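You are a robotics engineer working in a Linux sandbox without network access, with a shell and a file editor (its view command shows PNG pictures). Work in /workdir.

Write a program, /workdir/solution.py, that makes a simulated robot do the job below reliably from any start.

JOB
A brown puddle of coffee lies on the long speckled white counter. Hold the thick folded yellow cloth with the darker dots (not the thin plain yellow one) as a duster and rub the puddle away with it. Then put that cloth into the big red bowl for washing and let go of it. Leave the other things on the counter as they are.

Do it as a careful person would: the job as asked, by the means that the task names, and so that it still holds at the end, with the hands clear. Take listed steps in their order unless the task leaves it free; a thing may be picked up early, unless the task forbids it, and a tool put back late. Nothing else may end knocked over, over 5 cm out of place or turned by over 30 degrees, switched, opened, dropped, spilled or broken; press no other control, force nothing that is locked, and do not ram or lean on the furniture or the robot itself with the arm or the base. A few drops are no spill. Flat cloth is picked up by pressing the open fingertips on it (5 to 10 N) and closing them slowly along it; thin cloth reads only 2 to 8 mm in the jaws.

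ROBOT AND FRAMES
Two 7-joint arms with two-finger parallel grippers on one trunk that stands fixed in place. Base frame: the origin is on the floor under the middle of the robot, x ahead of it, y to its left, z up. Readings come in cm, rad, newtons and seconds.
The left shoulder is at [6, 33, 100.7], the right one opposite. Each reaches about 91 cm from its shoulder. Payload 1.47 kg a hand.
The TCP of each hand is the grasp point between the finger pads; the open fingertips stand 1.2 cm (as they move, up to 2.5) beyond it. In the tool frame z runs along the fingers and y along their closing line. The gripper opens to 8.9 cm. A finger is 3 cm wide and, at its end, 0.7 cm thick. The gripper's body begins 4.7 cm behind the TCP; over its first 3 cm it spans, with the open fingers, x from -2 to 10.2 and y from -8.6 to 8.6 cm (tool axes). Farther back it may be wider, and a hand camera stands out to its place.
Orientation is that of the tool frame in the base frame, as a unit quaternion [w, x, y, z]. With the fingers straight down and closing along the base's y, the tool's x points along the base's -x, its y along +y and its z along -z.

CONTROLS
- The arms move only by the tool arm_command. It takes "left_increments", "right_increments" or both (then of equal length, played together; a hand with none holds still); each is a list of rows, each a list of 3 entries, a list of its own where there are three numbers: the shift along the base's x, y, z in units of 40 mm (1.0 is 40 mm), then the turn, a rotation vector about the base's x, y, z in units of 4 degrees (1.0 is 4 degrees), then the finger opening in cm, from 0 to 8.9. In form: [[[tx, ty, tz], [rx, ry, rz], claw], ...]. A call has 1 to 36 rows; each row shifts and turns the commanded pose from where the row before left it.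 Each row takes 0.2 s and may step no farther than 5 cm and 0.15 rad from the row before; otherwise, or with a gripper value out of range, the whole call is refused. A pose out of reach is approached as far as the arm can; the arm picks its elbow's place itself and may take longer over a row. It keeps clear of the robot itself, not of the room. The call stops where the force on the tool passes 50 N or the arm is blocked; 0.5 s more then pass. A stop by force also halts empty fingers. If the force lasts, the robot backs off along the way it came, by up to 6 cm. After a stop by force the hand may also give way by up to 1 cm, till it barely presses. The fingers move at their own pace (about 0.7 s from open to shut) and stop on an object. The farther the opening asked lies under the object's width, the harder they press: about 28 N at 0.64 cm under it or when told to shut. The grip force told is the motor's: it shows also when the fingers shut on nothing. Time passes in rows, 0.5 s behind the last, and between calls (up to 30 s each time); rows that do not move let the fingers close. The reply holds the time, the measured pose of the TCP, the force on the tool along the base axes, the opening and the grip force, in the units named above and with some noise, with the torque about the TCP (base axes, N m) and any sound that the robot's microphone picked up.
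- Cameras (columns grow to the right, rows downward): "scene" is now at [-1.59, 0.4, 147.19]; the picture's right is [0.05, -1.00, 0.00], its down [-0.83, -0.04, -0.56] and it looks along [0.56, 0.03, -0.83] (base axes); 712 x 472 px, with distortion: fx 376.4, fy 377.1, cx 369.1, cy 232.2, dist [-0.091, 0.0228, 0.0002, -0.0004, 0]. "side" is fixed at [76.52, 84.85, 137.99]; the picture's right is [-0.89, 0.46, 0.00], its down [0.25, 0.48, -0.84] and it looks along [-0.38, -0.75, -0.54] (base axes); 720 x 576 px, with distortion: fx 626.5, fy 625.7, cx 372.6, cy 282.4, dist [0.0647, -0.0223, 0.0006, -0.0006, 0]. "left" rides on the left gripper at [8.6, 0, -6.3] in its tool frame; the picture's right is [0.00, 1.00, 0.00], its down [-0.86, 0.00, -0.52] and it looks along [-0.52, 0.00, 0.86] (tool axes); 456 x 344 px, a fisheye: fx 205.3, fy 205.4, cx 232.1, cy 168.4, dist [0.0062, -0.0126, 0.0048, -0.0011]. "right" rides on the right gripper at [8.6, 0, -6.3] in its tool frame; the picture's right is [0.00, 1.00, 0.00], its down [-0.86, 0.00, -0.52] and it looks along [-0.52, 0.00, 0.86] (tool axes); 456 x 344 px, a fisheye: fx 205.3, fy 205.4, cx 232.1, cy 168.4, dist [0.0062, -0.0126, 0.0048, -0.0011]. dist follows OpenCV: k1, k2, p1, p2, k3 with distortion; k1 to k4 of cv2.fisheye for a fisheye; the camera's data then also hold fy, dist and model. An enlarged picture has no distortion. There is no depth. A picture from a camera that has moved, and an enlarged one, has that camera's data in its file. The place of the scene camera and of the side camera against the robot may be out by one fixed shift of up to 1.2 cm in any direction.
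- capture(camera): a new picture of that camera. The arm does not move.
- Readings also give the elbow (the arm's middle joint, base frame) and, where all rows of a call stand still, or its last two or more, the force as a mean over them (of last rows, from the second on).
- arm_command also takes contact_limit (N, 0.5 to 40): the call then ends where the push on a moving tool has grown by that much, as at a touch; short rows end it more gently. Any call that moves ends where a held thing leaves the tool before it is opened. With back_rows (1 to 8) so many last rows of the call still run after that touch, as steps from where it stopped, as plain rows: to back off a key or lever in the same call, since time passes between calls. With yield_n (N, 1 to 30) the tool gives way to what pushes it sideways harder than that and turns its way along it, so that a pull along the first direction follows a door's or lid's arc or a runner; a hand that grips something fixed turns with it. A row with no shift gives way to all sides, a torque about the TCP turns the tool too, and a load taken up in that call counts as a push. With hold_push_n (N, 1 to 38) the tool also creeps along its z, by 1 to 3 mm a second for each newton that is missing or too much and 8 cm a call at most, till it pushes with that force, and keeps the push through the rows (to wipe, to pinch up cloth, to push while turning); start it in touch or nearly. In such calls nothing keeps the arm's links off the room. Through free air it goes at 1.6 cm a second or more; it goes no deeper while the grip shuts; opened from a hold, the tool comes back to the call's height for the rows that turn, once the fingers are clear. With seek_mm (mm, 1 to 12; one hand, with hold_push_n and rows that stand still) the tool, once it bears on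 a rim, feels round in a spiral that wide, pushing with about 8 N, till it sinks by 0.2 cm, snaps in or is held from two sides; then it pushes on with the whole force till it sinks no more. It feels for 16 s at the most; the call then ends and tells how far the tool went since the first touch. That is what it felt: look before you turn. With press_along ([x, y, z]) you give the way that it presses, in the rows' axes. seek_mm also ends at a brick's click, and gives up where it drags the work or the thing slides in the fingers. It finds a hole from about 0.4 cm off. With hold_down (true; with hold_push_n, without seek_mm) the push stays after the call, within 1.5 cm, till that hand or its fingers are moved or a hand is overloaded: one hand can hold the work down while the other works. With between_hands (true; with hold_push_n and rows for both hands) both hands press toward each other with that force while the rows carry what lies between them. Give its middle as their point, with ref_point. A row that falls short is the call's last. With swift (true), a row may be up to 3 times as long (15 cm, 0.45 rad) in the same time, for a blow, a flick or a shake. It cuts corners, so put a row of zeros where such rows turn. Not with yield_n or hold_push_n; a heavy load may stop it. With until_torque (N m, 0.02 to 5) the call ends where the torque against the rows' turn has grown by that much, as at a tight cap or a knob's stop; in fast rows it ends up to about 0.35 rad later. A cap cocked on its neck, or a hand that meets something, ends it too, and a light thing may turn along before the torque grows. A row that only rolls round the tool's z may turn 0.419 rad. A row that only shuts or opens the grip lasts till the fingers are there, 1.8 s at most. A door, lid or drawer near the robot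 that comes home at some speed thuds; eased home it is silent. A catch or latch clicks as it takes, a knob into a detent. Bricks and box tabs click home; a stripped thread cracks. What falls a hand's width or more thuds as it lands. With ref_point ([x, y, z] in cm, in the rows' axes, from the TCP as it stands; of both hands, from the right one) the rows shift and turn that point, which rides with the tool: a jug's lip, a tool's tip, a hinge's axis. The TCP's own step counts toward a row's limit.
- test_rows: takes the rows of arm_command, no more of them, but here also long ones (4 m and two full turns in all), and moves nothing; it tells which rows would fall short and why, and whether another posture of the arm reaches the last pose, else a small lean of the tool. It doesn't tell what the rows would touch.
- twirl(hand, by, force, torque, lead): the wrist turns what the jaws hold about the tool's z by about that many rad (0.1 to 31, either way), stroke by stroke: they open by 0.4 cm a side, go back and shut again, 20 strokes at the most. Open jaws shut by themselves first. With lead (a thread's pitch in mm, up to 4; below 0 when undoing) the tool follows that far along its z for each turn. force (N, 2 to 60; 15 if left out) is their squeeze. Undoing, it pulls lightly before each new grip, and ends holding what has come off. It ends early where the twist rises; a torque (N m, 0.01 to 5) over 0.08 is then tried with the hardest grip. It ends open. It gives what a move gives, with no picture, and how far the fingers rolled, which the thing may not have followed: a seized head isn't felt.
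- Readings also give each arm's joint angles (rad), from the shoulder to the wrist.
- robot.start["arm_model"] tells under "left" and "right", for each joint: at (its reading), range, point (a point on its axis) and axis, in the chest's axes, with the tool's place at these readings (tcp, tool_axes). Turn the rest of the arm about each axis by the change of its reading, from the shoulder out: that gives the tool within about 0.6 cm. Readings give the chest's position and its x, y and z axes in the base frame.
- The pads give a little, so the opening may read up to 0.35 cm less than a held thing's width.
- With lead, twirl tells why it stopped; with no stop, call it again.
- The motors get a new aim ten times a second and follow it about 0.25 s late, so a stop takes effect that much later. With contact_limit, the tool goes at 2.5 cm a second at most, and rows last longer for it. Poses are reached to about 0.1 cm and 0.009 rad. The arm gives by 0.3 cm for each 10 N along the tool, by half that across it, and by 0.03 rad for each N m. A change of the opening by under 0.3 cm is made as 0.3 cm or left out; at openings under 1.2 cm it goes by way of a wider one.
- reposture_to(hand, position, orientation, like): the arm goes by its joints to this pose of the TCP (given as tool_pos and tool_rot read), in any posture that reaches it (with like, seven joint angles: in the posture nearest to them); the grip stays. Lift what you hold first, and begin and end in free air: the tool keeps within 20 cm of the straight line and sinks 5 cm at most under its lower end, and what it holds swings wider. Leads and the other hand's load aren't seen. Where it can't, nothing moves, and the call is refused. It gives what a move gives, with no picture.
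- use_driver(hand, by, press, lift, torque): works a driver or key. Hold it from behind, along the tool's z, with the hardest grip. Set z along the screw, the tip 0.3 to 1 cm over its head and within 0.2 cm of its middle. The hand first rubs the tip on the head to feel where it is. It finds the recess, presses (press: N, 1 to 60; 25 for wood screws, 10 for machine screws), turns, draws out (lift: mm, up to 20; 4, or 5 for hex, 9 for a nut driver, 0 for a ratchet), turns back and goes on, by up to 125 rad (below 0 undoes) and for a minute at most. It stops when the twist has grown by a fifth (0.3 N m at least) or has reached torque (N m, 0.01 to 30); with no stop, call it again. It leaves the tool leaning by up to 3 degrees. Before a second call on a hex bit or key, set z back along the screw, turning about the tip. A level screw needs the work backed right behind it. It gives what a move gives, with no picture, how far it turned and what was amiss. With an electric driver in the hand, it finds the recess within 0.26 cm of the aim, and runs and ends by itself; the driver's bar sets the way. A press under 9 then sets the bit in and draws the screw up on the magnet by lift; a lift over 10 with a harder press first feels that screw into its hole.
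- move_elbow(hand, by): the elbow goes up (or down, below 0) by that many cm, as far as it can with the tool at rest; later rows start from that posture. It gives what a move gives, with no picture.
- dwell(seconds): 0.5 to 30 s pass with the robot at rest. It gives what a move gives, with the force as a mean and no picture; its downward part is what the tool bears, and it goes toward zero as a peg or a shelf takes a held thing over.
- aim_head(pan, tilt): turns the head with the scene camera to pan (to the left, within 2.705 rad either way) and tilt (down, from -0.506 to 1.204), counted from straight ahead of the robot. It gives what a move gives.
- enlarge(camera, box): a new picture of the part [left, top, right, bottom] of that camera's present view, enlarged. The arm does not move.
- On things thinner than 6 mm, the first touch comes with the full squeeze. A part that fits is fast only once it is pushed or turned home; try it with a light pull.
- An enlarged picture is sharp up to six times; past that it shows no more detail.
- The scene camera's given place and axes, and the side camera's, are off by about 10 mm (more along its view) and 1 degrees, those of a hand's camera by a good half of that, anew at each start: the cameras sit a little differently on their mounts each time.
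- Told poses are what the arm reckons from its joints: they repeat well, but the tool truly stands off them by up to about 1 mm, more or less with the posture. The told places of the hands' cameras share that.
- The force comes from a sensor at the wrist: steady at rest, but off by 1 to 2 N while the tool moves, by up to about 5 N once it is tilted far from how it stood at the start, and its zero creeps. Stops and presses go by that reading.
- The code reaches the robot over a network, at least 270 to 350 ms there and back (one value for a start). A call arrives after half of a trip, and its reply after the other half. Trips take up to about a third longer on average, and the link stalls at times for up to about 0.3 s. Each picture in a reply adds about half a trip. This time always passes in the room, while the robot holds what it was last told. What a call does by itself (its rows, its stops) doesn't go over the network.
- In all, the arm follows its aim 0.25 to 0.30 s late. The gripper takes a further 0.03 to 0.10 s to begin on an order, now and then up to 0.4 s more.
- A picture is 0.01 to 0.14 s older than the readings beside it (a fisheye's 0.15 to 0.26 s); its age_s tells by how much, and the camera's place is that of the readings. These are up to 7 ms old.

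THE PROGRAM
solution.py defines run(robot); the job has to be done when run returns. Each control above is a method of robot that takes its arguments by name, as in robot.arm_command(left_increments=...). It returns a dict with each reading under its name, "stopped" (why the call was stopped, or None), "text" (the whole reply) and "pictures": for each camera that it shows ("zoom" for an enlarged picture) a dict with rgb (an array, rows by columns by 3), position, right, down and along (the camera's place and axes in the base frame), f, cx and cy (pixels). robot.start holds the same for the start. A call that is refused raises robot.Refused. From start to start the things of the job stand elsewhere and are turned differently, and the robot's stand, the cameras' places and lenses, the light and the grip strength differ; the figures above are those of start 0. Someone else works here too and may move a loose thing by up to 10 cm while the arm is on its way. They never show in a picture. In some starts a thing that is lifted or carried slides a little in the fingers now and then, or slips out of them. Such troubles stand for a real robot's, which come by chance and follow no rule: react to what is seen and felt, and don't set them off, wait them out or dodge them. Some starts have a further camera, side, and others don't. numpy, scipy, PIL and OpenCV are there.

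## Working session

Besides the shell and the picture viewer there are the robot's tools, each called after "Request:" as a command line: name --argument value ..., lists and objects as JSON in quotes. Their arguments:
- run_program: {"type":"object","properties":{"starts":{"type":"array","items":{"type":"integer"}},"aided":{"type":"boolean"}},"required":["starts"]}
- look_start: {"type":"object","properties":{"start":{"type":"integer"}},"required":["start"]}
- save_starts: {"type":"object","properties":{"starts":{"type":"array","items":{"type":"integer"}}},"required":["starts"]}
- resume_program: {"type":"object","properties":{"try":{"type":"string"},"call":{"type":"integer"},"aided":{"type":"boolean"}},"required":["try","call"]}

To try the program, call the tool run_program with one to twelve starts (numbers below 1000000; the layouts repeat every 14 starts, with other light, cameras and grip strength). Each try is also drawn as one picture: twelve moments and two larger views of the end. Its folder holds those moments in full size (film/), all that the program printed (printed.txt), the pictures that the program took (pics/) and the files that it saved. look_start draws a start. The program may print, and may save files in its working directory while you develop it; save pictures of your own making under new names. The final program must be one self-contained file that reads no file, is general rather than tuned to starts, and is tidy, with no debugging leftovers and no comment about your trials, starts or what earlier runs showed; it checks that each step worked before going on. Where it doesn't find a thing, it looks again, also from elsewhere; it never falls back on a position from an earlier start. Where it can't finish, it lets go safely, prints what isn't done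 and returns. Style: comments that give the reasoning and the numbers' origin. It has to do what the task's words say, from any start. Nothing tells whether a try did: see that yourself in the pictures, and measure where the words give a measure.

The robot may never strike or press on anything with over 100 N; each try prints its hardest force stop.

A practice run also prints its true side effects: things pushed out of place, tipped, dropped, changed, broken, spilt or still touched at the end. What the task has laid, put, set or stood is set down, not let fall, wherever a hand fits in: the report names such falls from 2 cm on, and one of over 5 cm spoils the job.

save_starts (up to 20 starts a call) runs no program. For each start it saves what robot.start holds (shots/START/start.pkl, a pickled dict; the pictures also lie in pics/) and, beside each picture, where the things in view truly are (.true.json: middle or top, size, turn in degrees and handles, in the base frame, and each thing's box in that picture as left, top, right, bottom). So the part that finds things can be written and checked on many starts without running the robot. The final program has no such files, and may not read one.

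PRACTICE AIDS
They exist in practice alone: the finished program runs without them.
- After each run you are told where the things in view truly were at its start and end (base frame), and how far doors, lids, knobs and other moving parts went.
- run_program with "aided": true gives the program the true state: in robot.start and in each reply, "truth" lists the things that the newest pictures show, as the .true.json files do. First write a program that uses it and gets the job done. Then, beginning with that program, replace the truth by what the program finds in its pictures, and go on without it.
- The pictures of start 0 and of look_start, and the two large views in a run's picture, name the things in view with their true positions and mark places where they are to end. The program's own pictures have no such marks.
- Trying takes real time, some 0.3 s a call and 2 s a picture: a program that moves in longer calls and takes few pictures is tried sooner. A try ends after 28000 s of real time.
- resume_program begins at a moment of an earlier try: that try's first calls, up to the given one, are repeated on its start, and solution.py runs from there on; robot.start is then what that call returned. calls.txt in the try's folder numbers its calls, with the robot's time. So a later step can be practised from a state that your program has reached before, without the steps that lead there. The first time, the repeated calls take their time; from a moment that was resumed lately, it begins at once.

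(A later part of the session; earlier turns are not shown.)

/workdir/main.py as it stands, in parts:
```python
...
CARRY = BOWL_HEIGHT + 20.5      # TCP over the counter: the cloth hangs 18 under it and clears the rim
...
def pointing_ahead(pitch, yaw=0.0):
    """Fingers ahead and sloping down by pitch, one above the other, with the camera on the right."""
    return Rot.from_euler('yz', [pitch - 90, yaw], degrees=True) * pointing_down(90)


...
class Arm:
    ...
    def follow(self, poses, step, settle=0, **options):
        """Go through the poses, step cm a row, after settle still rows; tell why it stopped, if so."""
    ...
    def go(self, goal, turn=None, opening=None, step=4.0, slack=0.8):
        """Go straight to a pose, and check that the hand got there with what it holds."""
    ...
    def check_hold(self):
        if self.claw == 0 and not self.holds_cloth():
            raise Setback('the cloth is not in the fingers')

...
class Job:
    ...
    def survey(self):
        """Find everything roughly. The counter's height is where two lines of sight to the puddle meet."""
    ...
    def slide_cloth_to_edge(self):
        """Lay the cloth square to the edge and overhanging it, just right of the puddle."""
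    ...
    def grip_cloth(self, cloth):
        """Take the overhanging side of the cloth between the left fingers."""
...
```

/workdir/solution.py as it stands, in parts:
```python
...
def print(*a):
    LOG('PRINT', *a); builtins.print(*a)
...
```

Request:
run_program --starts '[2002,2003,2005,2006,2007,2008,2009,2010,2011,1001]' --aided true

```text
start 2002: the program ran to its end; ended at 116 s after 44 calls; force stops 0; side effects: folded cloth was dropped, not set down; folded cleaning cloth was let fall 16 cm into its place; picture: runs/030_start2002/film.png
truly, at the start (base frame, cm): folded cleaning cloth middle [52.3, -37.7, 81.0], turned 95.0 degrees; drip bowl middle [51.1, 35.8, 84.5], turned 109.0 degrees
truly, at the end (base frame, cm): folded cleaning cloth middle [50.2, 34.6, 84.5], turned 64.0 degrees; drip bowl middle [51.1, 35.8, 84.5], turned 109.0 degrees; comb middle [71.0, -41.5, 80.2], turned -92.0 degrees; bangle middle [72.0, -23.8, 80.8], turned 180.0 degrees; toothbrush middle [77.8, -34.6, 80.8], turned -88.0 degrees; wax warmer dial middle [83.4, -52.0, 84.5], turned to -0.0 degrees (shut 0.0, open 180.0); folded glasses middle [74.0, -13.0, 82.1], turned -100.0 degrees; ultraviolet steriliser start button middle [87.9, -32.5, 83.3], slid to -0.0 (shut 0.0, open 0.3); wax pot middle [74.5, -63.5, 83.1], turned -90.0 degrees; wax pot handle middle [79.7, -63.5, 85.6], turned to -90.0 degrees (shut -90.0, open 90.0); fabric plasters box middle [70.1, -1.9, 85.0], turned -89.0 degrees; ultraviolet steriliser lid middle [95.7, -29.0, 86.3], turned to -0.0 degrees (shut 0.0, open 105.0); ultrasonic cleaner start button middle [85.3, -9.5, 85.5], slid to -0.0 (shut 0.0, open 0.3)
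truly, parts that move: wax warmer dial turns from 0 (shut) to 180 (open) degrees: -0 at the start, -0 to -0 on the way, -0 at the end; wax pot handle turns from -90 (shut) to 90 (open) degrees: -90 at the start, -90 to -90 on the way, -90 at the end; ultraviolet steriliser start button slides from 0 (shut) to 3 (open) mm: -0 at the start, -0 to -0 on the way, -0 at the end; counter top right drawer slides from 0 (shut) to 550 (open) mm: 0 at the start, 0 to 0 on the way, 0 at the end; ultrasonic cleaner start button slides from 0 (shut) to 3 (open) mm: -0 at the start, -0 to -0 on the way, -0 at the end; counter top middle drawer slides from 0 (shut) to 550 (open) mm: 0 at the start, 0 to 0 on the way, 0 at the end; electric toothbrush button slides from 0 (shut) to 3 (open) mm: -0 at the start, -0 to -0 on the way, -0 at the end; ultraviolet steriliser lid turns from 0 (shut) to 105 (open) degrees: -0 at the start, -0 to -0 on the way, -0 at the end
DROP put_in_bowl 2 f=0.87 [50.72, 30.75, 109.78]
Setback: the cloth is not in the fingers.

start 2003: the program ran to its end; ended at 210 s after 90 calls; force stops 0; side effects: none; picture: runs/030_start2003/film.png
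truly, at the start (base frame, cm): folded cleaning cloth middle [52.3, -37.0, 81.0], turned -56.0 degrees; drip bowl middle [50.6, 39.3, 84.5], turned -78.0 degrees; worn toothbrush head middle [75.8, 13.0, 99.2], turned -90.0 degrees; fabric plasters box middle [70.1, -6.9, 85.0], turned -89.0 degrees
truly, at the end (base frame, cm): folded cleaning cloth middle [51.4, 38.3, 83.4], turned -102.0 degrees; drip bowl middle [51.1, 39.2, 84.5], turned -78.0 degrees; bangle middle [72.0, -28.8, 80.8], turned 180.0 degrees; comb middle [71.0, -46.5, 80.2], turned -92.0 degrees; toothbrush middle [77.8, -39.6, 80.8], turned -88.0 degrees; folded glasses middle [74.0, -18.0, 82.1], turned -100.0 degrees; ultraviolet steriliser start button middle [87.9, -37.5, 83.3], slid to -0.0 (shut 0.0, open 0.3); wax warmer dial middle [83.4, -57.0, 84.5], turned to -0.0 degrees (shut 0.0, open 180.0); fabric plasters box middle [70.1, -6.9, 85.0], turned -89.0 degrees; ultrasonic cleaner start button middle [85.3, -14.5, 85.5], slid to -0.0 (shut 0.0, open 0.3); ultraviolet steriliser lid middle [95.7, -34.0, 86.3], turned to -0.0 degrees (shut 0.0, open 105.0); wax pot middle [74.5, -68.5, 83.1], turned -90.0 degrees; wax pot handle middle [79.7, -68.5, 85.6], turned to -90.0 degrees (shut -90.0, open 90.0); ultraviolet steriliser middle [93.9, -34.0, 82.3], turned -90.0 degrees; worn toothbrush head middle [75.8, 13.0, 99.2], turned -90.0 degrees
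truly, parts that move: wax warmer dial turns from 0 (shut) to 180 (open) degrees: -0 at the start, -0 to -0 on the way, -0 at the end; wax pot handle turns from -90 (shut) to 90 (open) degrees: -90 at the start, -90 to -90 on the way, -90 at the end; ultrasonic cleaner start button slides from 0 (shut) to 3 (open) mm: -0 at the start, -0 to -0 on the way, -0 at the end; counter top right drawer slides from 0 (shut) to 550 (open) mm: 0 at the start, 0 to 0 on the way, 0 at the end; ultraviolet steriliser lid turns from 0 (shut) to 105 (open) degrees: -0 at the start, -0 to -0 on the way, -0 at the end; counter top middle drawer slides from 0 (shut) to 550 (open) mm: 0 at the start, 0 to 0 on the way, 0 at the end; electric toothbrush button slides from 0 (shut) to 3 (open) mm: -0 at the start, -0 to -0 on the way, -0 at the end; ultraviolet steriliser start button slides from 0 (shut) to 3 (open) mm: -0 at the start, -0 to -0 on the way, -0 at the end
DROP put_in_bowl 2 f=0.71 [50.99, 29.27, 109.48]
Setback: the cloth is not in the fingers.

start 2005: the program ran to its end; ended at 174 s after 78 calls; force stops 0; side effects: none; picture: runs/030_start2005/film.png
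truly, at the start (base frame, cm): folded cleaning cloth middle [49.3, -20.3, 81.0], turned -48.0 degrees; drip bowl middle [49.7, 36.6, 84.5], turned -3.0 degrees; fabric plasters box middle [65.1, -6.9, 85.0], turned -89.0 degrees; worn toothbrush head middle [70.8, 13.0, 99.2], turned -90.0 degrees
truly, at the end (base frame, cm): folded cleaning cloth middle [52.0, 36.2, 83.7], turned -89.0 degrees; drip bowl middle [51.2, 36.2, 84.5], turned -2.0 degrees; comb middle [66.0, -46.5, 80.2], turned -92.0 degrees; bangle middle [67.0, -28.8, 80.8], turned 180.0 degrees; toothbrush middle [72.8, -39.6, 80.8], turned -88.0 degrees; folded glasses middle [69.0, -18.0, 82.1], turned -100.0 degrees; ultraviolet steriliser start button middle [82.9, -37.5, 83.3], slid to -0.0 (shut 0.0, open 0.3); wax warmer dial middle [78.4, -57.0, 84.5], turned to -0.0 degrees (shut 0.0, open 180.0); fabric plasters box middle [65.1, -6.9, 85.0], turned -89.0 degrees; worn toothbrush head middle [70.8, 13.0, 99.2], turned -90.0 degrees; wax pot middle [69.5, -68.5, 83.1], turned -90.0 degrees; ultrasonic cleaner start button middle [80.3, -14.5, 85.5], slid to -0.0 (shut 0.0, open 0.3); ultraviolet steriliser lid middle [90.7, -34.0, 86.3], turned to -0.0 degrees (shut 0.0, open 105.0); ultraviolet steriliser middle [88.9, -34.0, 82.3], turned -90.0 degrees
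truly, parts that move: ultrasonic cleaner start button slides from 0 (shut) to 3 (open) mm: -0 at the start, -0 to -0 on the way, -0 at the end; ultraviolet steriliser start button slides from 0 (shut) to 3 (open) mm: -0 at the start, -0 to -0 on the way, -0 at the end; counter top middle drawer slides from 0 (shut) to 550 (open) mm: 0 at the start, 0 to 0 on the way, 0 at the end; electric toothbrush button slides from 0 (shut) to 3 (open) mm: -0 at the start, -0 to -0 on the way, -0 at the end; ultrasonic cleaner lid turns from 0 (shut) to 105 (open) degrees: -0 at the start, -0 to -0 on the way, -0 at the end; wax warmer dial turns from 0 (shut) to 180 (open) degrees: -0 at the start, -0 to -0 on the way, -0 at the end; wax pot handle turns from -90 (shut) to 90 (open) degrees: -90 at the start, -90 to -90 on the way, -90 at the end; ultraviolet steriliser lid turns from 0 (shut) to 105 (open) degrees: -0 at the start, -0 to -0 on the way, -0 at the end
DROP put_in_bowl 1 f=0.42 [43.14, -10.97, 98.82]
Setback: the cloth is not in the fingers.

start 2006: the program ran to its end; ended at 63 s after 32 calls; force stops 0; side effects: none; picture: runs/030_start2006/film.png
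truly, at the start (base frame, cm): folded cleaning cloth middle [55.1, -28.9, 81.0], turned -2.0 degrees; drip bowl middle [55.9, 30.0, 84.5], turned -89.0 degrees
truly, at the end (base frame, cm): folded cleaning cloth middle [59.7, -8.7, 81.0], turned -16.0 degrees; drip bowl middle [55.9, 30.0, 84.5], turned -89.0 degrees; comb middle [76.0, -46.5, 80.2], turned -92.0 degrees; bangle middle [77.0, -28.8, 80.8], turned 180.0 degrees; toothbrush middle [82.8, -39.6, 80.8], turned -88.0 degrees; folded glasses middle [79.0, -18.0, 82.1], turned -100.0 degrees; wax warmer dial middle [88.4, -57.0, 84.5], turned to -0.0 degrees (shut 0.0, open 180.0); ultraviolet steriliser start button middle [92.9, -37.5, 83.3], slid to -0.0 (shut 0.0, open 0.3); wax pot middle [79.5, -68.5, 83.1], turned -90.0 degrees; fabric plasters box middle [75.1, -6.9, 85.0], turned -89.0 degrees; wax pot handle middle [84.7, -68.5, 85.6], turned to -90.0 degrees (shut -90.0, open 90.0); ultrasonic cleaner start button middle [90.3, -14.5, 85.5], slid to -0.0 (shut 0.0, open 0.3); ultraviolet steriliser lid middle [100.7, -34.0, 86.3], turned to -0.0 degrees (shut 0.0, open 105.0)
truly, parts that move: ultrasonic cleaner start button slides from 0 (shut) to 3 (open) mm: -0 at the start, -0 to -0 on the way, -0 at the end; wax warmer dial turns from 0 (shut) to 180 (open) degrees: -0 at the start, -0 to -0 on the way, -0 at the end; counter top middle drawer slides from 0 (shut) to 550 (open) mm: 0 at the start, 0 to 0 on the way, 0 at the end; counter top right drawer slides from 0 (shut) to 550 (open) mm: 0 at the start, 0 to 0 on the way, 0 at the end; electric toothbrush button slides from 0 (shut) to 3 (open) mm: -0 at the start, -0 to -0 on the way, -0 at the end; wax pot handle turns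 from -90 (shut) to 90 (open) degrees: -90 at the start, -90 to -90 on the way, -90 at the end; ultraviolet steriliser lid turns from 0 (shut) to 105 (open) degrees: -0 at the start, -0 to -0 on the way, -0 at the end; ultraviolet steriliser start button slides from 0 (shut) to 3 (open) mm: -0 at the start, -0 to -0 on the way, -0 at the end
DROP rub 3 f=0.24 [48.58, -5.97, 89.18]
Setback: the cloth is not in the fingers.
Stopped: the left hand did not get to [ 59.  -5. 110.]: out of reach.
Not done: the puddle is not wholly rubbed away.
Not done: the cloth is not in the bowl.

start 2007: the program ran to its end; ended at 201 s after 96 calls; force stops 0; side effects: none; picture: runs/030_start2007/film.png
truly, at the start (base frame, cm): folded cleaning cloth middle [51.1, -20.1, 81.0], turned 9.0 degrees; drip bowl middle [45.5, 29.6, 84.5], turned 5.0 degrees; worn toothbrush head middle [70.8, 13.0, 99.2], turned -90.0 degrees; electric toothbrush button middle [69.3, 13.0, 89.0], slid to -0.0 (shut 0.0, open 0.3); fabric plasters box middle [65.1, -6.9, 85.0], turned -89.0 degrees; electric toothbrush middle [71.0, 13.0, 87.8], turned -90.0 degrees
truly, at the end (base frame, cm): folded cleaning cloth middle [45.2, 29.8, 84.3], turned 6.0 degrees; drip bowl middle [45.6, 29.6, 84.5], turned 4.0 degrees; comb middle [66.0, -46.5, 80.2], turned -92.0 degrees; bangle middle [67.0, -28.8, 80.8], turned 180.0 degrees; toothbrush middle [72.8, -39.6, 80.8], turned -88.0 degrees; folded glasses middle [69.0, -18.0, 82.1], turned -100.0 degrees; wax warmer dial middle [78.4, -57.0, 84.5], turned to -0.0 degrees (shut 0.0, open 180.0); ultraviolet steriliser start button middle [82.9, -37.5, 83.3], slid to -0.0 (shut 0.0, open 0.3); worn toothbrush head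 middle [70.8, 13.0, 99.2], turned -90.0 degrees; wax pot middle [69.5, -68.5, 83.1], turned -90.0 degrees; fabric plasters box middle [65.1, -6.9, 85.0], turned -89.0 degrees; electric toothbrush button middle [69.3, 13.0, 89.0], slid to -0.0 (shut 0.0, open 0.3); ultrasonic cleaner start button middle [80.3, -14.5, 85.5], slid to -0.0 (shut 0.0, open 0.3); ultraviolet steriliser lid middle [90.7, -34.0, 86.3], turned to -0.0 degrees (shut 0.0, open 105.0); ultraviolet steriliser middle [88.9, -34.0, 82.3], turned -90.0 degrees; electric toothbrush middle [71.0, 13.0, 87.8], turned -90.0 degrees
truly, parts that move: electric toothbrush button slides from 0 (shut) to 3 (open) mm: -0 at the start, -0 to -0 on the way, -0 at the end; ultrasonic cleaner start button slides from 0 (shut) to 3 (open) mm: -0 at the start, -0 to -0 on the way, -0 at the end; counter top middle drawer slides from 0 (shut) to 550 (open) mm: 0 at the start, 0 to 0 on the way, 0 at the end; ultrasonic cleaner lid turns from 0 (shut) to 105 (open) degrees: -0 at the start, -0 to -0 on the way, -0 at the end; wax warmer dial turns from 0 (shut) to 180 (open) degrees: -0 at the start, -0 to -0 on the way, -0 at the end; wax pot handle turns from -90 (shut) to 90 (open) degrees: -90 at the start, -90 to -90 on the way, -90 at the end; ultraviolet steriliser lid turns from 0 (shut) to 105 (open) degrees: -0 at the start, -0 to -0 on the way, -0 at the end; ultraviolet steriliser start button slides from 0 (shut) to 3 (open) mm: -0 at the start, -0 to -0 on the way, -0 at the end
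DROP rub 3 f=0.30 [38.11, -5.14, 88.91]
Setback: the cloth is not in the fingers.

start 2008: the program ran to its end; ended at 199 s after 96 calls; force stops 0; side effects: none; picture: runs/030_start2008/film.png
truly, at the start (base frame, cm): folded cleaning cloth middle [50.6, -48.3, 81.0], turned 162.0 degrees; drip bowl middle [53.0, 21.0, 84.5], turned -8.0 degrees; worn toothbrush head middle [75.8, 8.0, 99.2], turned -90.0 degrees
truly, at the end (base frame, cm): folded cleaning cloth middle [52.1, 21.3, 84.2], turned 179.0 degrees; drip bowl middle [53.2, 21.1, 84.5], turned -9.0 degrees; comb middle [71.0, -51.5, 80.2], turned -92.0 degrees; bangle middle [72.0, -33.8, 80.8], turned 180.0 degrees; toothbrush middle [77.8, -44.6, 80.8], turned -88.0 degrees; folded glasses middle [74.0, -23.0, 82.1], turned -100.0 degrees; ultraviolet steriliser start button middle [87.9, -42.5, 83.3], slid to -0.0 (shut 0.0, open 0.3); wax warmer dial middle [83.4, -62.0, 84.5], turned to -0.0 degrees (shut 0.0, open 180.0); fabric plasters box middle [70.1, -11.9, 85.0], turned -89.0 degrees; worn toothbrush head middle [75.8, 8.0, 99.2], turned -90.0 degrees; ultrasonic cleaner start button middle [85.3, -19.5, 85.5], slid to -0.0 (shut 0.0, open 0.3); wax pot middle [74.5, -73.5, 83.1], turned -90.0 degrees; wax pot handle middle [79.7, -73.5, 85.6], turned to -90.0 degrees (shut -90.0, open 90.0); ultraviolet steriliser lid middle [95.7, -39.0, 86.3], turned to -0.0 degrees (shut 0.0, open 105.0); ultraviolet steriliser middle [93.9, -39.0, 82.3], turned -90.0 degrees
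truly, parts that move: wax warmer dial turns from 0 (shut) to 180 (open) degrees: -0 at the start, -0 to -0 on the way, -0 at the end; wax pot handle turns from -90 (shut) to 90 (open) degrees: -90 at the start, -90 to -90 on the way, -90 at the end; counter top right drawer slides from 0 (shut) to 550 (open) mm: 0 at the start, 0 to 0 on the way, 0 at the end; ultrasonic cleaner start button slides from 0 (shut) to 3 (open) mm: -0 at the start, -0 to -0 on the way, -0 at the end; counter top middle drawer slides from 0 (shut) to 550 (open) mm: 0 at the start, 0 to 0 on the way, 0 at the end; electric toothbrush button slides from 0 (shut) to 3 (open) mm: -0 at the start, -0 to -0 on the way, -0 at the end; ultraviolet steriliser lid turns from 0 (shut) to 105 (open) degrees: -0 at the start, -0 to -0 on the way, -0 at the end; ultraviolet steriliser start button slides from 0 (shut) to 3 (open) mm: -0 at the start, -0 to -0 on the way, -0 at the end
DROP put_in_bowl 1 f=0.47 [48.77, -14.29, 100.44]
Setback: the cloth is not in the fingers.

start 2009: the program ran to its end; ended at 187 s after 88 calls; force stops 0; side effects: none; picture: runs/030_start2009/film.png
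truly, at the start (base frame, cm): folded cleaning cloth middle [51.2, -28.6, 81.0], turned -23.0 degrees; drip bowl middle [52.0, 25.8, 84.5], turned 72.0 degrees; worn toothbrush head middle [75.8, 13.0, 99.2], turned -90.0 degrees; fabric plasters box middle [70.1, -6.9, 85.0], turned -89.0 degrees
truly, at the end (base frame, cm): folded cleaning cloth middle [52.0, 26.0, 84.4], turned 2.0 degrees; drip bowl middle [52.2, 25.9, 84.5], turned 72.0 degrees; comb middle [71.0, -46.5, 80.2], turned -92.0 degrees; bangle middle [72.0, -28.8, 80.8], turned 180.0 degrees; toothbrush middle [77.8, -39.6, 80.8], turned -88.0 degrees; folded glasses middle [74.0, -18.0, 82.1], turned -100.0 degrees; ultraviolet steriliser start button middle [87.9, -37.5, 83.3], slid to -0.0 (shut 0.0, open 0.3); wax warmer dial middle [83.4, -57.0, 84.5], turned to -0.0 degrees (shut 0.0, open 180.0); fabric plasters box middle [70.1, -6.9, 85.0], turned -89.0 degrees; wax pot middle [74.5, -68.5, 83.1], turned -90.0 degrees; wax pot handle middle [79.7, -68.5, 85.6], turned to -90.0 degrees (shut -90.0, open 90.0); ultrasonic cleaner start button middle [85.3, -14.5, 85.5], slid to -0.0 (shut 0.0, open 0.3); worn toothbrush head middle [75.8, 13.0, 99.2], turned -90.0 degrees; ultraviolet steriliser lid middle [95.7, -34.0, 86.3], turned to -0.0 degrees (shut 0.0, open 105.0); ultraviolet steriliser middle [93.9, -34.0, 82.3], turned -90.0 degrees
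truly, parts that move: ultraviolet steriliser start button slides from 0 (shut) to 3 (open) mm: -0 at the start, -0 to -0 on the way, -0 at the end; ultrasonic cleaner start button slides from 0 (shut) to 3 (open) mm: -0 at the start, -0 to -0 on the way, -0 at the end; wax warmer dial turns from 0 (shut) to 180 (open) degrees: -0 at the start, -0 to -0 on the way, -0 at the end; counter top middle drawer slides from 0 (shut) to 550 (open) mm: 0 at the start, 0 to 0 on the way, 0 at the end; counter top right drawer slides from 0 (shut) to 550 (open) mm: 0 at the start, 0 to 0 on the way, 0 at the end; ultraviolet steriliser lid turns from 0 (shut) to 105 (open) degrees: -0 at the start, -0 to -0 on the way, -0 at the end; electric toothbrush button slides from 0 (shut) to 3 (open) mm: -0 at the start, -0 to -0 on the way, -0 at the end; wax pot handle turns from -90 (shut) to 90 (open) degrees: -90 at the start, -90 to -90 on the way, -90 at the end
DROP rub 3 f=0.71 [43.68, -9.57, 89.36]
Setback: the cloth is not in the fingers.

start 2010: the program ran to its end; ended at 299 s after 140 calls; force stops 0; side effects: none; picture: runs/030_start2010/film.png
truly, at the start (base frame, cm): folded cleaning cloth middle [44.5, -40.6, 81.0], turned -168.0 degrees; drip bowl middle [45.2, 21.5, 84.5], turned -85.0 degrees; worn toothbrush head middle [70.8, 13.0, 99.2], turned -90.0 degrees; electric toothbrush button middle [69.3, 13.0, 89.0], slid to -0.0 (shut 0.0, open 0.3); fabric plasters box middle [65.1, -6.9, 85.0], turned -89.0 degrees; measuring jug middle [67.4, 0.2, 85.8], turned 20.0 degrees; electric toothbrush middle [71.0, 13.0, 87.8], turned -90.0 degrees; rechargeable battery middle [68.5, 20.0, 82.4], turned -90.0 degrees
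truly, at the end (base frame, cm): folded cleaning cloth middle [46.0, 20.4, 85.2], turned 1.0 degrees; drip bowl middle [46.4, 20.6, 84.5], turned -81.0 degrees; comb middle [66.0, -46.5, 80.2], turned -92.0 degrees; bangle middle [67.0, -28.8, 80.8], turned 180.0 degrees; toothbrush middle [72.8, -39.6, 80.8], turned -88.0 degrees; worn toothbrush head middle [70.8, 13.0, 99.2], turned -90.0 degrees; folded glasses middle [69.0, -18.0, 82.1], turned -100.0 degrees; electric toothbrush button middle [69.3, 13.0, 89.0], slid to -0.0 (shut 0.0, open 0.3); ultraviolet steriliser start button middle [82.9, -37.5, 83.3], slid to -0.0 (shut 0.0, open 0.3); wax warmer dial middle [78.4, -57.0, 84.5], turned to -0.0 degrees (shut 0.0, open 180.0); fabric plasters box middle [65.1, -6.9, 85.0], turned -89.0 degrees; measuring jug middle [67.5, 0.2, 85.8], turned 20.0 degrees; electric toothbrush middle [71.0, 13.0, 87.8], turned -90.0 degrees; wax pot middle [69.5, -68.5, 83.1], turned -90.0 degrees; ultrasonic cleaner start button middle [80.3, -14.5, 85.5], slid to -0.0 (shut 0.0, open 0.3); ultraviolet steriliser lid middle [90.7, -34.0, 86.3], turned to -0.0 degrees (shut 0.0, open 105.0)
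truly, parts that move: electric toothbrush button slides from 0 (shut) to 3 (open) mm: -0 at the start, -0 to -0 on the way, -0 at the end; wax warmer dial turns from 0 (shut) to 180 (open) degrees: -0 at the start, -0 to -0 on the way, -0 at the end; wax pot handle turns from -90 (shut) to 90 (open) degrees: -90 at the start, -90 to -90 on the way, -90 at the end; ultraviolet steriliser start button slides from 0 (shut) to 3 (open) mm: -0 at the start, -0 to -0 on the way, -0 at the end; counter top right drawer slides from 0 (shut) to 550 (open) mm: 0 at the start, 0 to 0 on the way, 0 at the end; counter top middle drawer slides from 0 (shut) to 550 (open) mm: 0 at the start, 0 to 0 on the way, 0 at the end; ultrasonic cleaner start button slides from 0 (shut) to 3 (open) mm: -0 at the start, -0 to -0 on the way, -0 at the end; ultraviolet steriliser lid turns from 0 (shut) to 105 (open) degrees: -0 at the start, -0 to -0 on the way, -0 at the end
DROP rub 3 f=0.44 [38.02, 1.99, 89.4]
Setback: the cloth is not in the fingers.
Setback: the cloth is not in the fingers.

start 2011: the program ran to its end; ended at 497 s after 246 calls; force stops 0; side effects: cell orange tipped; cell orange was pushed out of place; picture: runs/030_start2011/film.png
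truly, at the start (base frame, cm): folded cleaning cloth middle [53.5, -52.5, 81.0], turned -80.0 degrees; drip bowl middle [51.4, 40.6, 84.5], turned -85.0 degrees; worn toothbrush head middle [75.8, 8.0, 99.2], turned -90.0 degrees
truly, at the end (base frame, cm): folded cleaning cloth middle [53.4, 40.3, 83.6], turned -92.0 degrees; drip bowl middle [53.5, 40.4, 84.5], turned -85.0 degrees; comb middle [71.0, -51.5, 80.2], turned -92.0 degrees; bangle middle [72.0, -33.8, 80.8], turned 180.0 degrees; toothbrush middle [77.8, -44.6, 80.8], turned -88.0 degrees; folded glasses middle [74.0, -23.0, 82.1], turned -100.0 degrees; ultraviolet steriliser start button middle [87.9, -42.5, 83.3], slid to -0.0 (shut 0.0, open 0.3); wax warmer dial middle [83.4, -62.0, 84.5], turned to -0.0 degrees (shut 0.0, open 180.0); fabric plasters box middle [70.1, -11.9, 85.0], turned -89.0 degrees; ultrasonic cleaner start button middle [85.3, -19.5, 85.5], slid to -0.0 (shut 0.0, open 0.3); wax pot middle [74.5, -73.5, 83.1], turned -90.0 degrees; worn toothbrush head middle [75.8, 8.0, 99.2], turned -90.0 degrees; ultraviolet steriliser lid middle [95.7, -39.0, 86.3], turned to -0.0 degrees (shut 0.0, open 105.0); ultraviolet steriliser middle [93.9, -39.0, 82.3], turned -90.0 degrees
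truly, parts that move: wax warmer dial turns from 0 (shut) to 180 (open) degrees: -0 at the start, -0 to -0 on the way, -0 at the end; wax pot handle turns from -90 (shut) to 90 (open) degrees: -90 at the start, -90 to -90 on the way, -90 at the end; ultraviolet steriliser start button slides from 0 (shut) to 3 (open) mm: -0 at the start, -0 to -0 on the way, -0 at the end; counter top right drawer slides from 0 (shut) to 550 (open) mm: 0 at the start, 0 to 0 on the way, 0 at the end; counter top middle drawer slides from 0 (shut) to 550 (open) mm: 0 at the start, 0 to 0 on the way, 0 at the end; ultrasonic cleaner start button slides from 0 (shut) to 3 (open) mm: -0 at the start, -0 to -0 on the way, -0 at the end; electric toothbrush button slides from 0 (shut) to 3 (open) mm: -0 at the start, -0 to -0 on the way, -0 at the end; ultraviolet steriliser lid turns from 0 (shut) to 105 (open) degrees: -0 at the start, -0 to -0 on the way, -0 at the end
DROP put_in_bowl 1 f=0.62 [49.1, -13.06, 104.08]
Setback: the cloth is not in the fingers.
Setback: the cloth is not in the fingers.
Setback: the cloth is not in the fingers.
Setback: the cloth is not in the fingers.

start 1001: the program ran to its end; ended at 251 s after 126 calls; force stops 0; side effects: none; picture: runs/030_start1001/film.png
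truly, at the start (base frame, cm): folded cleaning cloth middle [51.2, -28.6, 81.0], turned -23.0 degrees; drip bowl middle [52.0, 25.8, 84.5], turned 72.0 degrees
truly, at the end (base frame, cm): folded cleaning cloth middle [51.3, 25.1, 84.7], turned -6.0 degrees; drip bowl middle [51.9, 25.2, 84.5], turned 74.0 degrees; comb middle [71.0, -46.5, 80.2], turned -92.0 degrees; bangle middle [72.0, -28.8, 80.8], turned 180.0 degrees; toothbrush middle [77.8, -39.6, 80.8], turned -88.0 degrees; folded glasses middle [74.0, -18.0, 82.1], turned -100.0 degrees; ultraviolet steriliser start button middle [87.9, -37.5, 83.3], slid to -0.0 (shut 0.0, open 0.3); wax warmer dial middle [83.4, -57.0, 84.5], turned to -0.0 degrees (shut 0.0, open 180.0); fabric plasters box middle [70.1, -6.9, 85.0], turned -89.0 degrees; ultrasonic cleaner start button middle [85.3, -14.5, 85.5], slid to -0.0 (shut 0.0, open 0.3); wax pot middle [74.5, -68.5, 83.1], turned -90.0 degrees; wax pot handle middle [79.7, -68.5, 85.6], turned to -90.0 degrees (shut -90.0, open 90.0); ultraviolet steriliser lid middle [95.7, -34.0, 86.3], turned to -0.0 degrees (shut 0.0, open 105.0); ultraviolet steriliser middle [93.9, -34.0, 82.3], turned -90.0 degrees
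truly, parts that move: ultraviolet steriliser start button slides from 0 (shut) to 3 (open) mm: -0 at the start, -0 to -0 on the way, -0 at the end; ultrasonic cleaner start button slides from 0 (shut) to 3 (open) mm: -0 at the start, -0 to -0 on the way, -0 at the end; wax warmer dial turns from 0 (shut) to 180 (open) degrees: -0 at the start, -0 to -0 on the way, -0 at the end; counter top middle drawer slides from 0 (shut) to 550 (open) mm: 0 at the start, 0 to 0 on the way, 0 at the end; counter top right drawer slides from 0 (shut) to 550 (open) mm: 0 at the start, 0 to 0 on the way, 0 at the end; electric toothbrush button slides from 0 (shut) to 3 (open) mm: -0 at the start, -0 to -0 on the way, -0 at the end; wax pot handle turns from -90 (shut) to 90 (open) degrees: -90 at the start, -90 to -90 on the way, -90 at the end; ultraviolet steriliser lid turns from 0 (shut) to 105 (open) degrees: -0 at the start, -0 to -0 on the way, -0 at the end
DROP rub 3 f=0.28 [43.63, -3.83, 88.88]
Setback: the cloth is not in the fingers.
Setback: the cloth is not in the fingers.
```

```bash
cd /workdir && for s in 2011 2010 1001; do echo == $s; awk '/^DROP/{on=1} on' runs/030_start$s/log.txt | grep -E "look_at_cloth c|PRINT|T \{|^drag|^grip_cloth|^rub|^put_in|^fetch|^lower|left the tool|look_into_bowl c|DROP" | cut -c1-140 | awk '/T \{/{last=$0; next} {if(last!="")print last; last=""; print}' | head -90; done
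```

```text
== 2011
DROP put_in_bowl 1 0.6198851018789348
      arm l t=104 [ 49.1  -13.06 104.08] w 0.0 F [0.  0.1 0.2] elb [ 16.  24. 127.] the held thing left the tool
      T {'fold': ([44.0, -15.6, 79.1], -90.0, 0)}
PRINT Setback: the cloth is not in the fingers.
fetch_back top 80.06910723774101
  -> look_into_bowl c [ 46.98 -15.39] yaw 0 d 12.2 w 14.0 n 17
  -> look_at_cloth c [ 43.78 -15.09] yaw 0 d 14.0 w 15.4 n 22
drag top 80.06910723774101
      T {'fold': ([44.0, -21.6, 79.3], -90.0, 0)}
  -> look_at_cloth c [ 43.78 -21.23] yaw 0 d 14.2 w 15.4 n 23
drag top 80.06910723774101
      T {'fold': ([44.8, -21.8, 81.0], -90.0, 0)}
  -> look_at_cloth c [ 44.01 -21.4 ] yaw -1 d 16.0 w 15.6 n 25
drag top 80.06910723774101
      T {'fold': ([46.5, -21.9, 81.0], -89.0, 0)}
  -> look_at_cloth c [ 45.67 -21.43] yaw 0 d 16.4 w 15.4 n 26
grip_cloth top 80.06910723774101
      T {'fold': ([47.5, -21.9, 82.3], -90.0, 0)}
put_in_bowl top 80.06910723774101
      T {'fold': ([51.1, -11.2, 101.2], -90.0, 72)}
      arm l t=190 [ 50.53  13.31 109.69] w 0.0 F [0.1 0.1 0.4] elb [  0.  31. 130.] stopped in row 11 (left hand): the held thing left the t
      T {'fold': ([66.0, 8.1, 81.0], -88.0, 180)}
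PRINT Setback: the cloth is not in the fingers.
fetch_back top 80.06910723774101
  -> look_into_bowl c [65.28  6.87] yaw 0 d 14.0 w 14.4 n 22
drag top 80.06910723774101
      T {'fold': ([53.7, -3.6, 81.0], -92.0, 180)}
  -> look_into_bowl c [54.94 -4.87] yaw -2 d 14.8 w 14.4 n 21
  -> look_at_cloth c [52.91 -3.14] yaw -1 d 16.7 w 15.9 n 25
drag top 80.06910723774101
      T {'fold': ([47.4, -20.6, 81.0], -87.0, 180)}
  -> look_at_cloth c [ 46.74 -20.2 ] yaw 5 d 16.8 w 16.1 n 25
drag top 80.06910723774101
      T {'fold': ([46.6, -21.9, 81.0], -91.0, 180)}
  -> look_at_cloth c [ 45.89 -21.43] yaw 0 d 16.6 w 15.8 n 25
grip_cloth top 80.06910723774101
      T {'fold': ([47.4, -21.8, 82.4], -90.0, 179)}
put_in_bowl top 80.06910723774101
      T {'fold': ([50.8, -11.1, 101.2], -90.0, 109)}
      arm l t=280 [ 50.37   4.34 109.56] w 0.0 F [-0.1 -0.3 -0.1] elb [  5.  30. 130.] stopped in row 7 (left hand): the held thing left the
      T {'fold': ([63.3, -0.6, 83.6], -113.0, 0)}
PRINT Setback: the cloth is not in the fingers.
fetch_back top 80.06910723774101
  -> look_into_bowl c [63.92 -2.14] yaw -22 d 15.3 w 14.5 n 22
  -> look_at_cloth c [63.3  -0.45] yaw -20 d 18.2 w 16.2 n 26
  -> look_at_cloth c [63.19 -0.44] yaw -23 d 19.0 w 15.7 n 25
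drag top 80.06910723774101
      T {'fold': ([48.2, -15.6, 81.0], -69.0, 0)}
  -> look_at_cloth c [ 47.18 -15.2 ] yaw 20 d 16.3 w 15.7 n 26
drag top 80.06910723774101
      T {'fold': ([52.4, -21.3, 81.0], -85.0, 0)}
  -> look_at_cloth c [ 51.38 -20.9 ] yaw 4 d 16.2 w 15.5 n 26
drag top 80.06910723774101
      T {'fold': ([47.1, -21.6, 81.0], -88.0, 0)}
  -> look_at_cloth c [ 46.2  -21.23] yaw 0 d 16.4 w 15.4 n 26
grip_cloth top 80.06910723774101
      T {'fold': ([47.6, -21.6, 82.3], -90.0, 0)}
put_in_bowl top 80.06910723774101
      T {'fold': ([51.0, -11.1, 100.5], -89.0, 76)}
      arm l t=380 [ 50.48   3.13 109.67] w 0.0 F [ 0.4 -0.1  0.1] elb [  4.  28. 130.] stopped in row 6 (left hand): the held thing left the
      T {'fold': ([63.8, -0.1, 83.7], -102.0, 180)}
PRINT Setback: the cloth is not in the fingers.
fetch_back top 80.06910723774101
  -> look_into_bowl c [64.17 -1.64] yaw -10 d 15.5 w 14.5 n 20
  -> look_at_cloth c [63.74  0.08] yaw -11 d 18.6 w 16.4 n 22
  -> look_at_cloth c [63.59 -0.04] yaw -11 d 18.4 w 16.6 n 22
drag top 80.06910723774101
      T {'fold': ([47.8, -17.7, 81.0], -77.0, 180)}
  -> look_at_cloth c [ 47.17 -17.36] yaw 14 d 16.8 w 16.1 n 24
drag top 80.06910723774101
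      T {'fold': ([46.8, -21.5, 81.0], -89.0, 180)}
  -> look_at_cloth c [ 45.92 -21.06] yaw 2 d 16.6 w 16.0 n 25
grip_cloth top 80.06910723774101
      arm l t=460 [ 40.14 -21.05  83.65] w 2.05 F [-0.2  0.2 -0.2] elb [ -1.   8. 115.] stopped in row 10 (left hand): the held thing left t
      T {'fold': ([47.5, -21.6, 82.3], -90.0, 180)}
put_in_bowl top 80.06910723774101
      T {'fold': ([51.2, 34.0, 99.9], -89.0, 104)}
lower_into_bowl top 80.06910723774101
      T {'fold': ([53.4, 40.3, 83.6], -92.0, 173)}
  -> look_into_bowl c [55.54 39.98] yaw -7 d 12.6 w 9.0 n 2
== 2010
DROP rub 3 0.4404338674808531
      arm l t=70 [38.02  1.99 89.4 ] w 0.0 F [ 0.   0.6 -0.4] elb [  4.  30. 130.] the held thing left the tool
      T {'fold': ([49.0, -2.2, 81.0], 168.0, 0)}
PRINT Setback: the cloth is not in the fingers.
fetch_back top 80.07910723774101
  -> look_into_bowl c [49.41 -3.66] yaw -13 d 14.2 w 15.0 n 21
  -> look_at_cloth c [48.13 -1.65] yaw -13 d 15.3 w 15.8 n 25
drag top 80.07910723774101
      T {'fold': ([42.0, -15.6, 81.0], -178.0, 0)}
  -> look_at_cloth c [ 41.28 -14.89] yaw 0 d 15.2 w 16.0 n 25
drag top 80.07910723774101
      T {'fold': ([41.3, -17.3, 81.0], -177.0, 0)}
  -> look_at_cloth c [ 40.73 -16.52] yaw 2 d 15.1 w 15.8 n 26
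grip_cloth top 80.07910723774101
      T {'fold': ([42.8, -17.5, 82.2], -180.0, 0)}
rub top 80.07910723774101
      T {'fold': ([46.4, -17.5, 82.8], -180.0, 0)}
put_in_bowl top 80.07910723774101
      T {'fold': ([46.8, -6.6, 101.7], -174.0, 81)}
      arm l t=181 [ 45.72   4.68 109.47] w 0.0 F [-0.1  0.8 -0.2] elb [ -0.  30. 130.] stopped in row 5 (left hand): the held thing left the
      T {'fold': ([54.9, 0.4, 83.5], -1.0, 180)}
PRINT Setback: the cloth is not in the fingers.
fetch_back top 80.07910723774101
  -> look_into_bowl c [56.43 -0.37] yaw 0 d 12.2 w 16.0 n 19
drag top 80.07910723774101
      T {'fold': ([49.6, -7.7, 81.0], -3.0, 180)}
  -> look_into_bowl c [49.86 -8.41] yaw -3 d 14.4 w 15.1 n 20
  -> look_at_cloth c [48.9  -6.95] yaw -2 d 15.7 w 16.3 n 25
drag top 80.07910723774101
      T {'fold': ([42.2, -16.2, 81.0], 2.0, 180)}
  -> look_at_cloth c [ 41.69 -15.53] yaw 3 d 15.7 w 16.2 n 25
drag top 80.07910723774101
      T {'fold': ([41.3, -17.4, 81.0], 0.0, 180)}
  -> look_at_cloth c [ 40.87 -16.69] yaw 0 d 15.6 w 16.0 n 25
grip_cloth top 80.07910723774101
      T {'fold': ([42.8, -17.4, 82.2], 0.0, 180)}
put_in_bowl top 80.07910723774101
      T {'fold': ([46.9, 16.7, 101.3], 8.0, 98)}
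lower_into_bowl top 80.07910723774101
      T {'fold': ([46.1, 20.4, 85.3], 0.0, 176), 'drip': ([46.4, 20.6, 84.5], -81.0, 0)}
  -> look_into_bowl c [46.79 20.39] yaw -1 d 10.9 w 16.4 n 2
== 1001
DROP rub 3 0.2827743799805053
      arm l t=63 [43.63 -3.83 88.88] w 0.0 F [ 0.4 -0.2 -0.3] elb [ 13.  27. 129.] the held thing left the tool
      T {'fold': ([54.4, -7.4, 81.0], -13.0, 0)}
PRINT Setback: the cloth is not in the fingers.
fetch_back top 80.05910723774102
  -> look_into_bowl c [54.17 -8.69] yaw -14 d 14.0 w 14.8 n 22
  -> look_at_cloth c [54.05 -7.05] yaw -13 d 15.4 w 16.0 n 25
drag top 80.05910723774102
      T {'fold': ([47.0, -16.0, 81.0], 2.0, 0)}
  -> look_at_cloth c [ 46.85 -15.7 ] yaw 2 d 15.3 w 16.0 n 25
drag top 80.05910723774102
      T {'fold': ([46.0, -17.1, 81.0], 1.0, 0)}
  -> look_at_cloth c [ 45.91 -16.73] yaw 0 d 15.4 w 15.8 n 24
grip_cloth top 80.05910723774102
      T {'fold': ([47.5, -17.0, 82.2], 1.0, 3)}
rub top 80.05910723774102
      T {'fold': ([51.9, -17.0, 82.8], 1.0, 0)}
put_in_bowl top 80.05910723774102
      arm l t=169 [ 48.8   -9.98 100.11] w 0.0 F [ 0.2  0.4 -0.4] elb [  7.  19. 127.] stopped in row 9 (left hand): the held thing left the
      T {'fold': ([47.1, -12.2, 81.0], -4.0, 0)}
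PRINT Setback: the cloth is not in the fingers.
fetch_back top 80.05910723774102
  -> look_into_bowl c [ 47.54 -12.92] yaw -5 d 14.3 w 15.0 n 22
  -> look_at_cloth c [ 47.06 -11.85] yaw -5 d 15.3 w 16.0 n 25
drag top 80.05910723774102
      T {'fold': ([46.2, -16.7, 81.0], 1.0, 0)}
  -> look_at_cloth c [ 46.25 -16.33] yaw 0 d 15.2 w 15.8 n 19
grip_cloth top 80.05910723774102
      T {'fold': ([47.6, -16.9, 82.2], 0.0, 0)}
put_in_bowl top 80.05910723774102
      T {'fold': ([51.6, 21.4, 102.1], -2.0, 83)}
lower_into_bowl top 80.05910723774102
      T {'fold': ([51.3, 25.1, 84.7], -6.0, 12)}
  -> look_into_bowl c [51.34 23.99] yaw -5 d 10.8 w 15.1 n 7
```

```bash
cd /workdir && cat > exp5.py <<'EOF'

def run(robot):
    np.set_printoptions(precision=1, suppress=True, linewidth=200)
    j = Job(robot); j.survey(); j.grip_cloth(j.slide_cloth_to_edge()); arm = j.left
    def st(tag):
        f = robot.dwell(seconds=1.0); r = robot.capture(camera='left'); t = r['truth']; t = t['things'] if isinstance(t, dict) else t
        c = [a for a in t if a['name'] == 'folded cleaning cloth']
        print(tag, 'grip', f['left_grasp_force'], 'w', arm.width, (np.array(c[0]['centre']) - arm.pos, c[0]['tilt']) if c else None)
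    x = j.edge + 10
    try:
        st('gripped')
        arm.go([x - 3, arm.pos[1], j.top + 6.5], pointing_ahead(60), step=0.8)
        arm.go([x, -8, j.top + CARRY], step=2, slack=2); st('up')
        for k in range(5):
            arm.follow([([x, y, j.top + CARRY - 3], arm.rot, 0) for y in (6, -12, 6, -12, 6, -8)], 4.5); arm.check_hold(); st('swung')
    except Setback as e: print('LOST', e, arm.pos)
EOF
cat main.py exp5.py > solution.py
```

```text
(no output)
```

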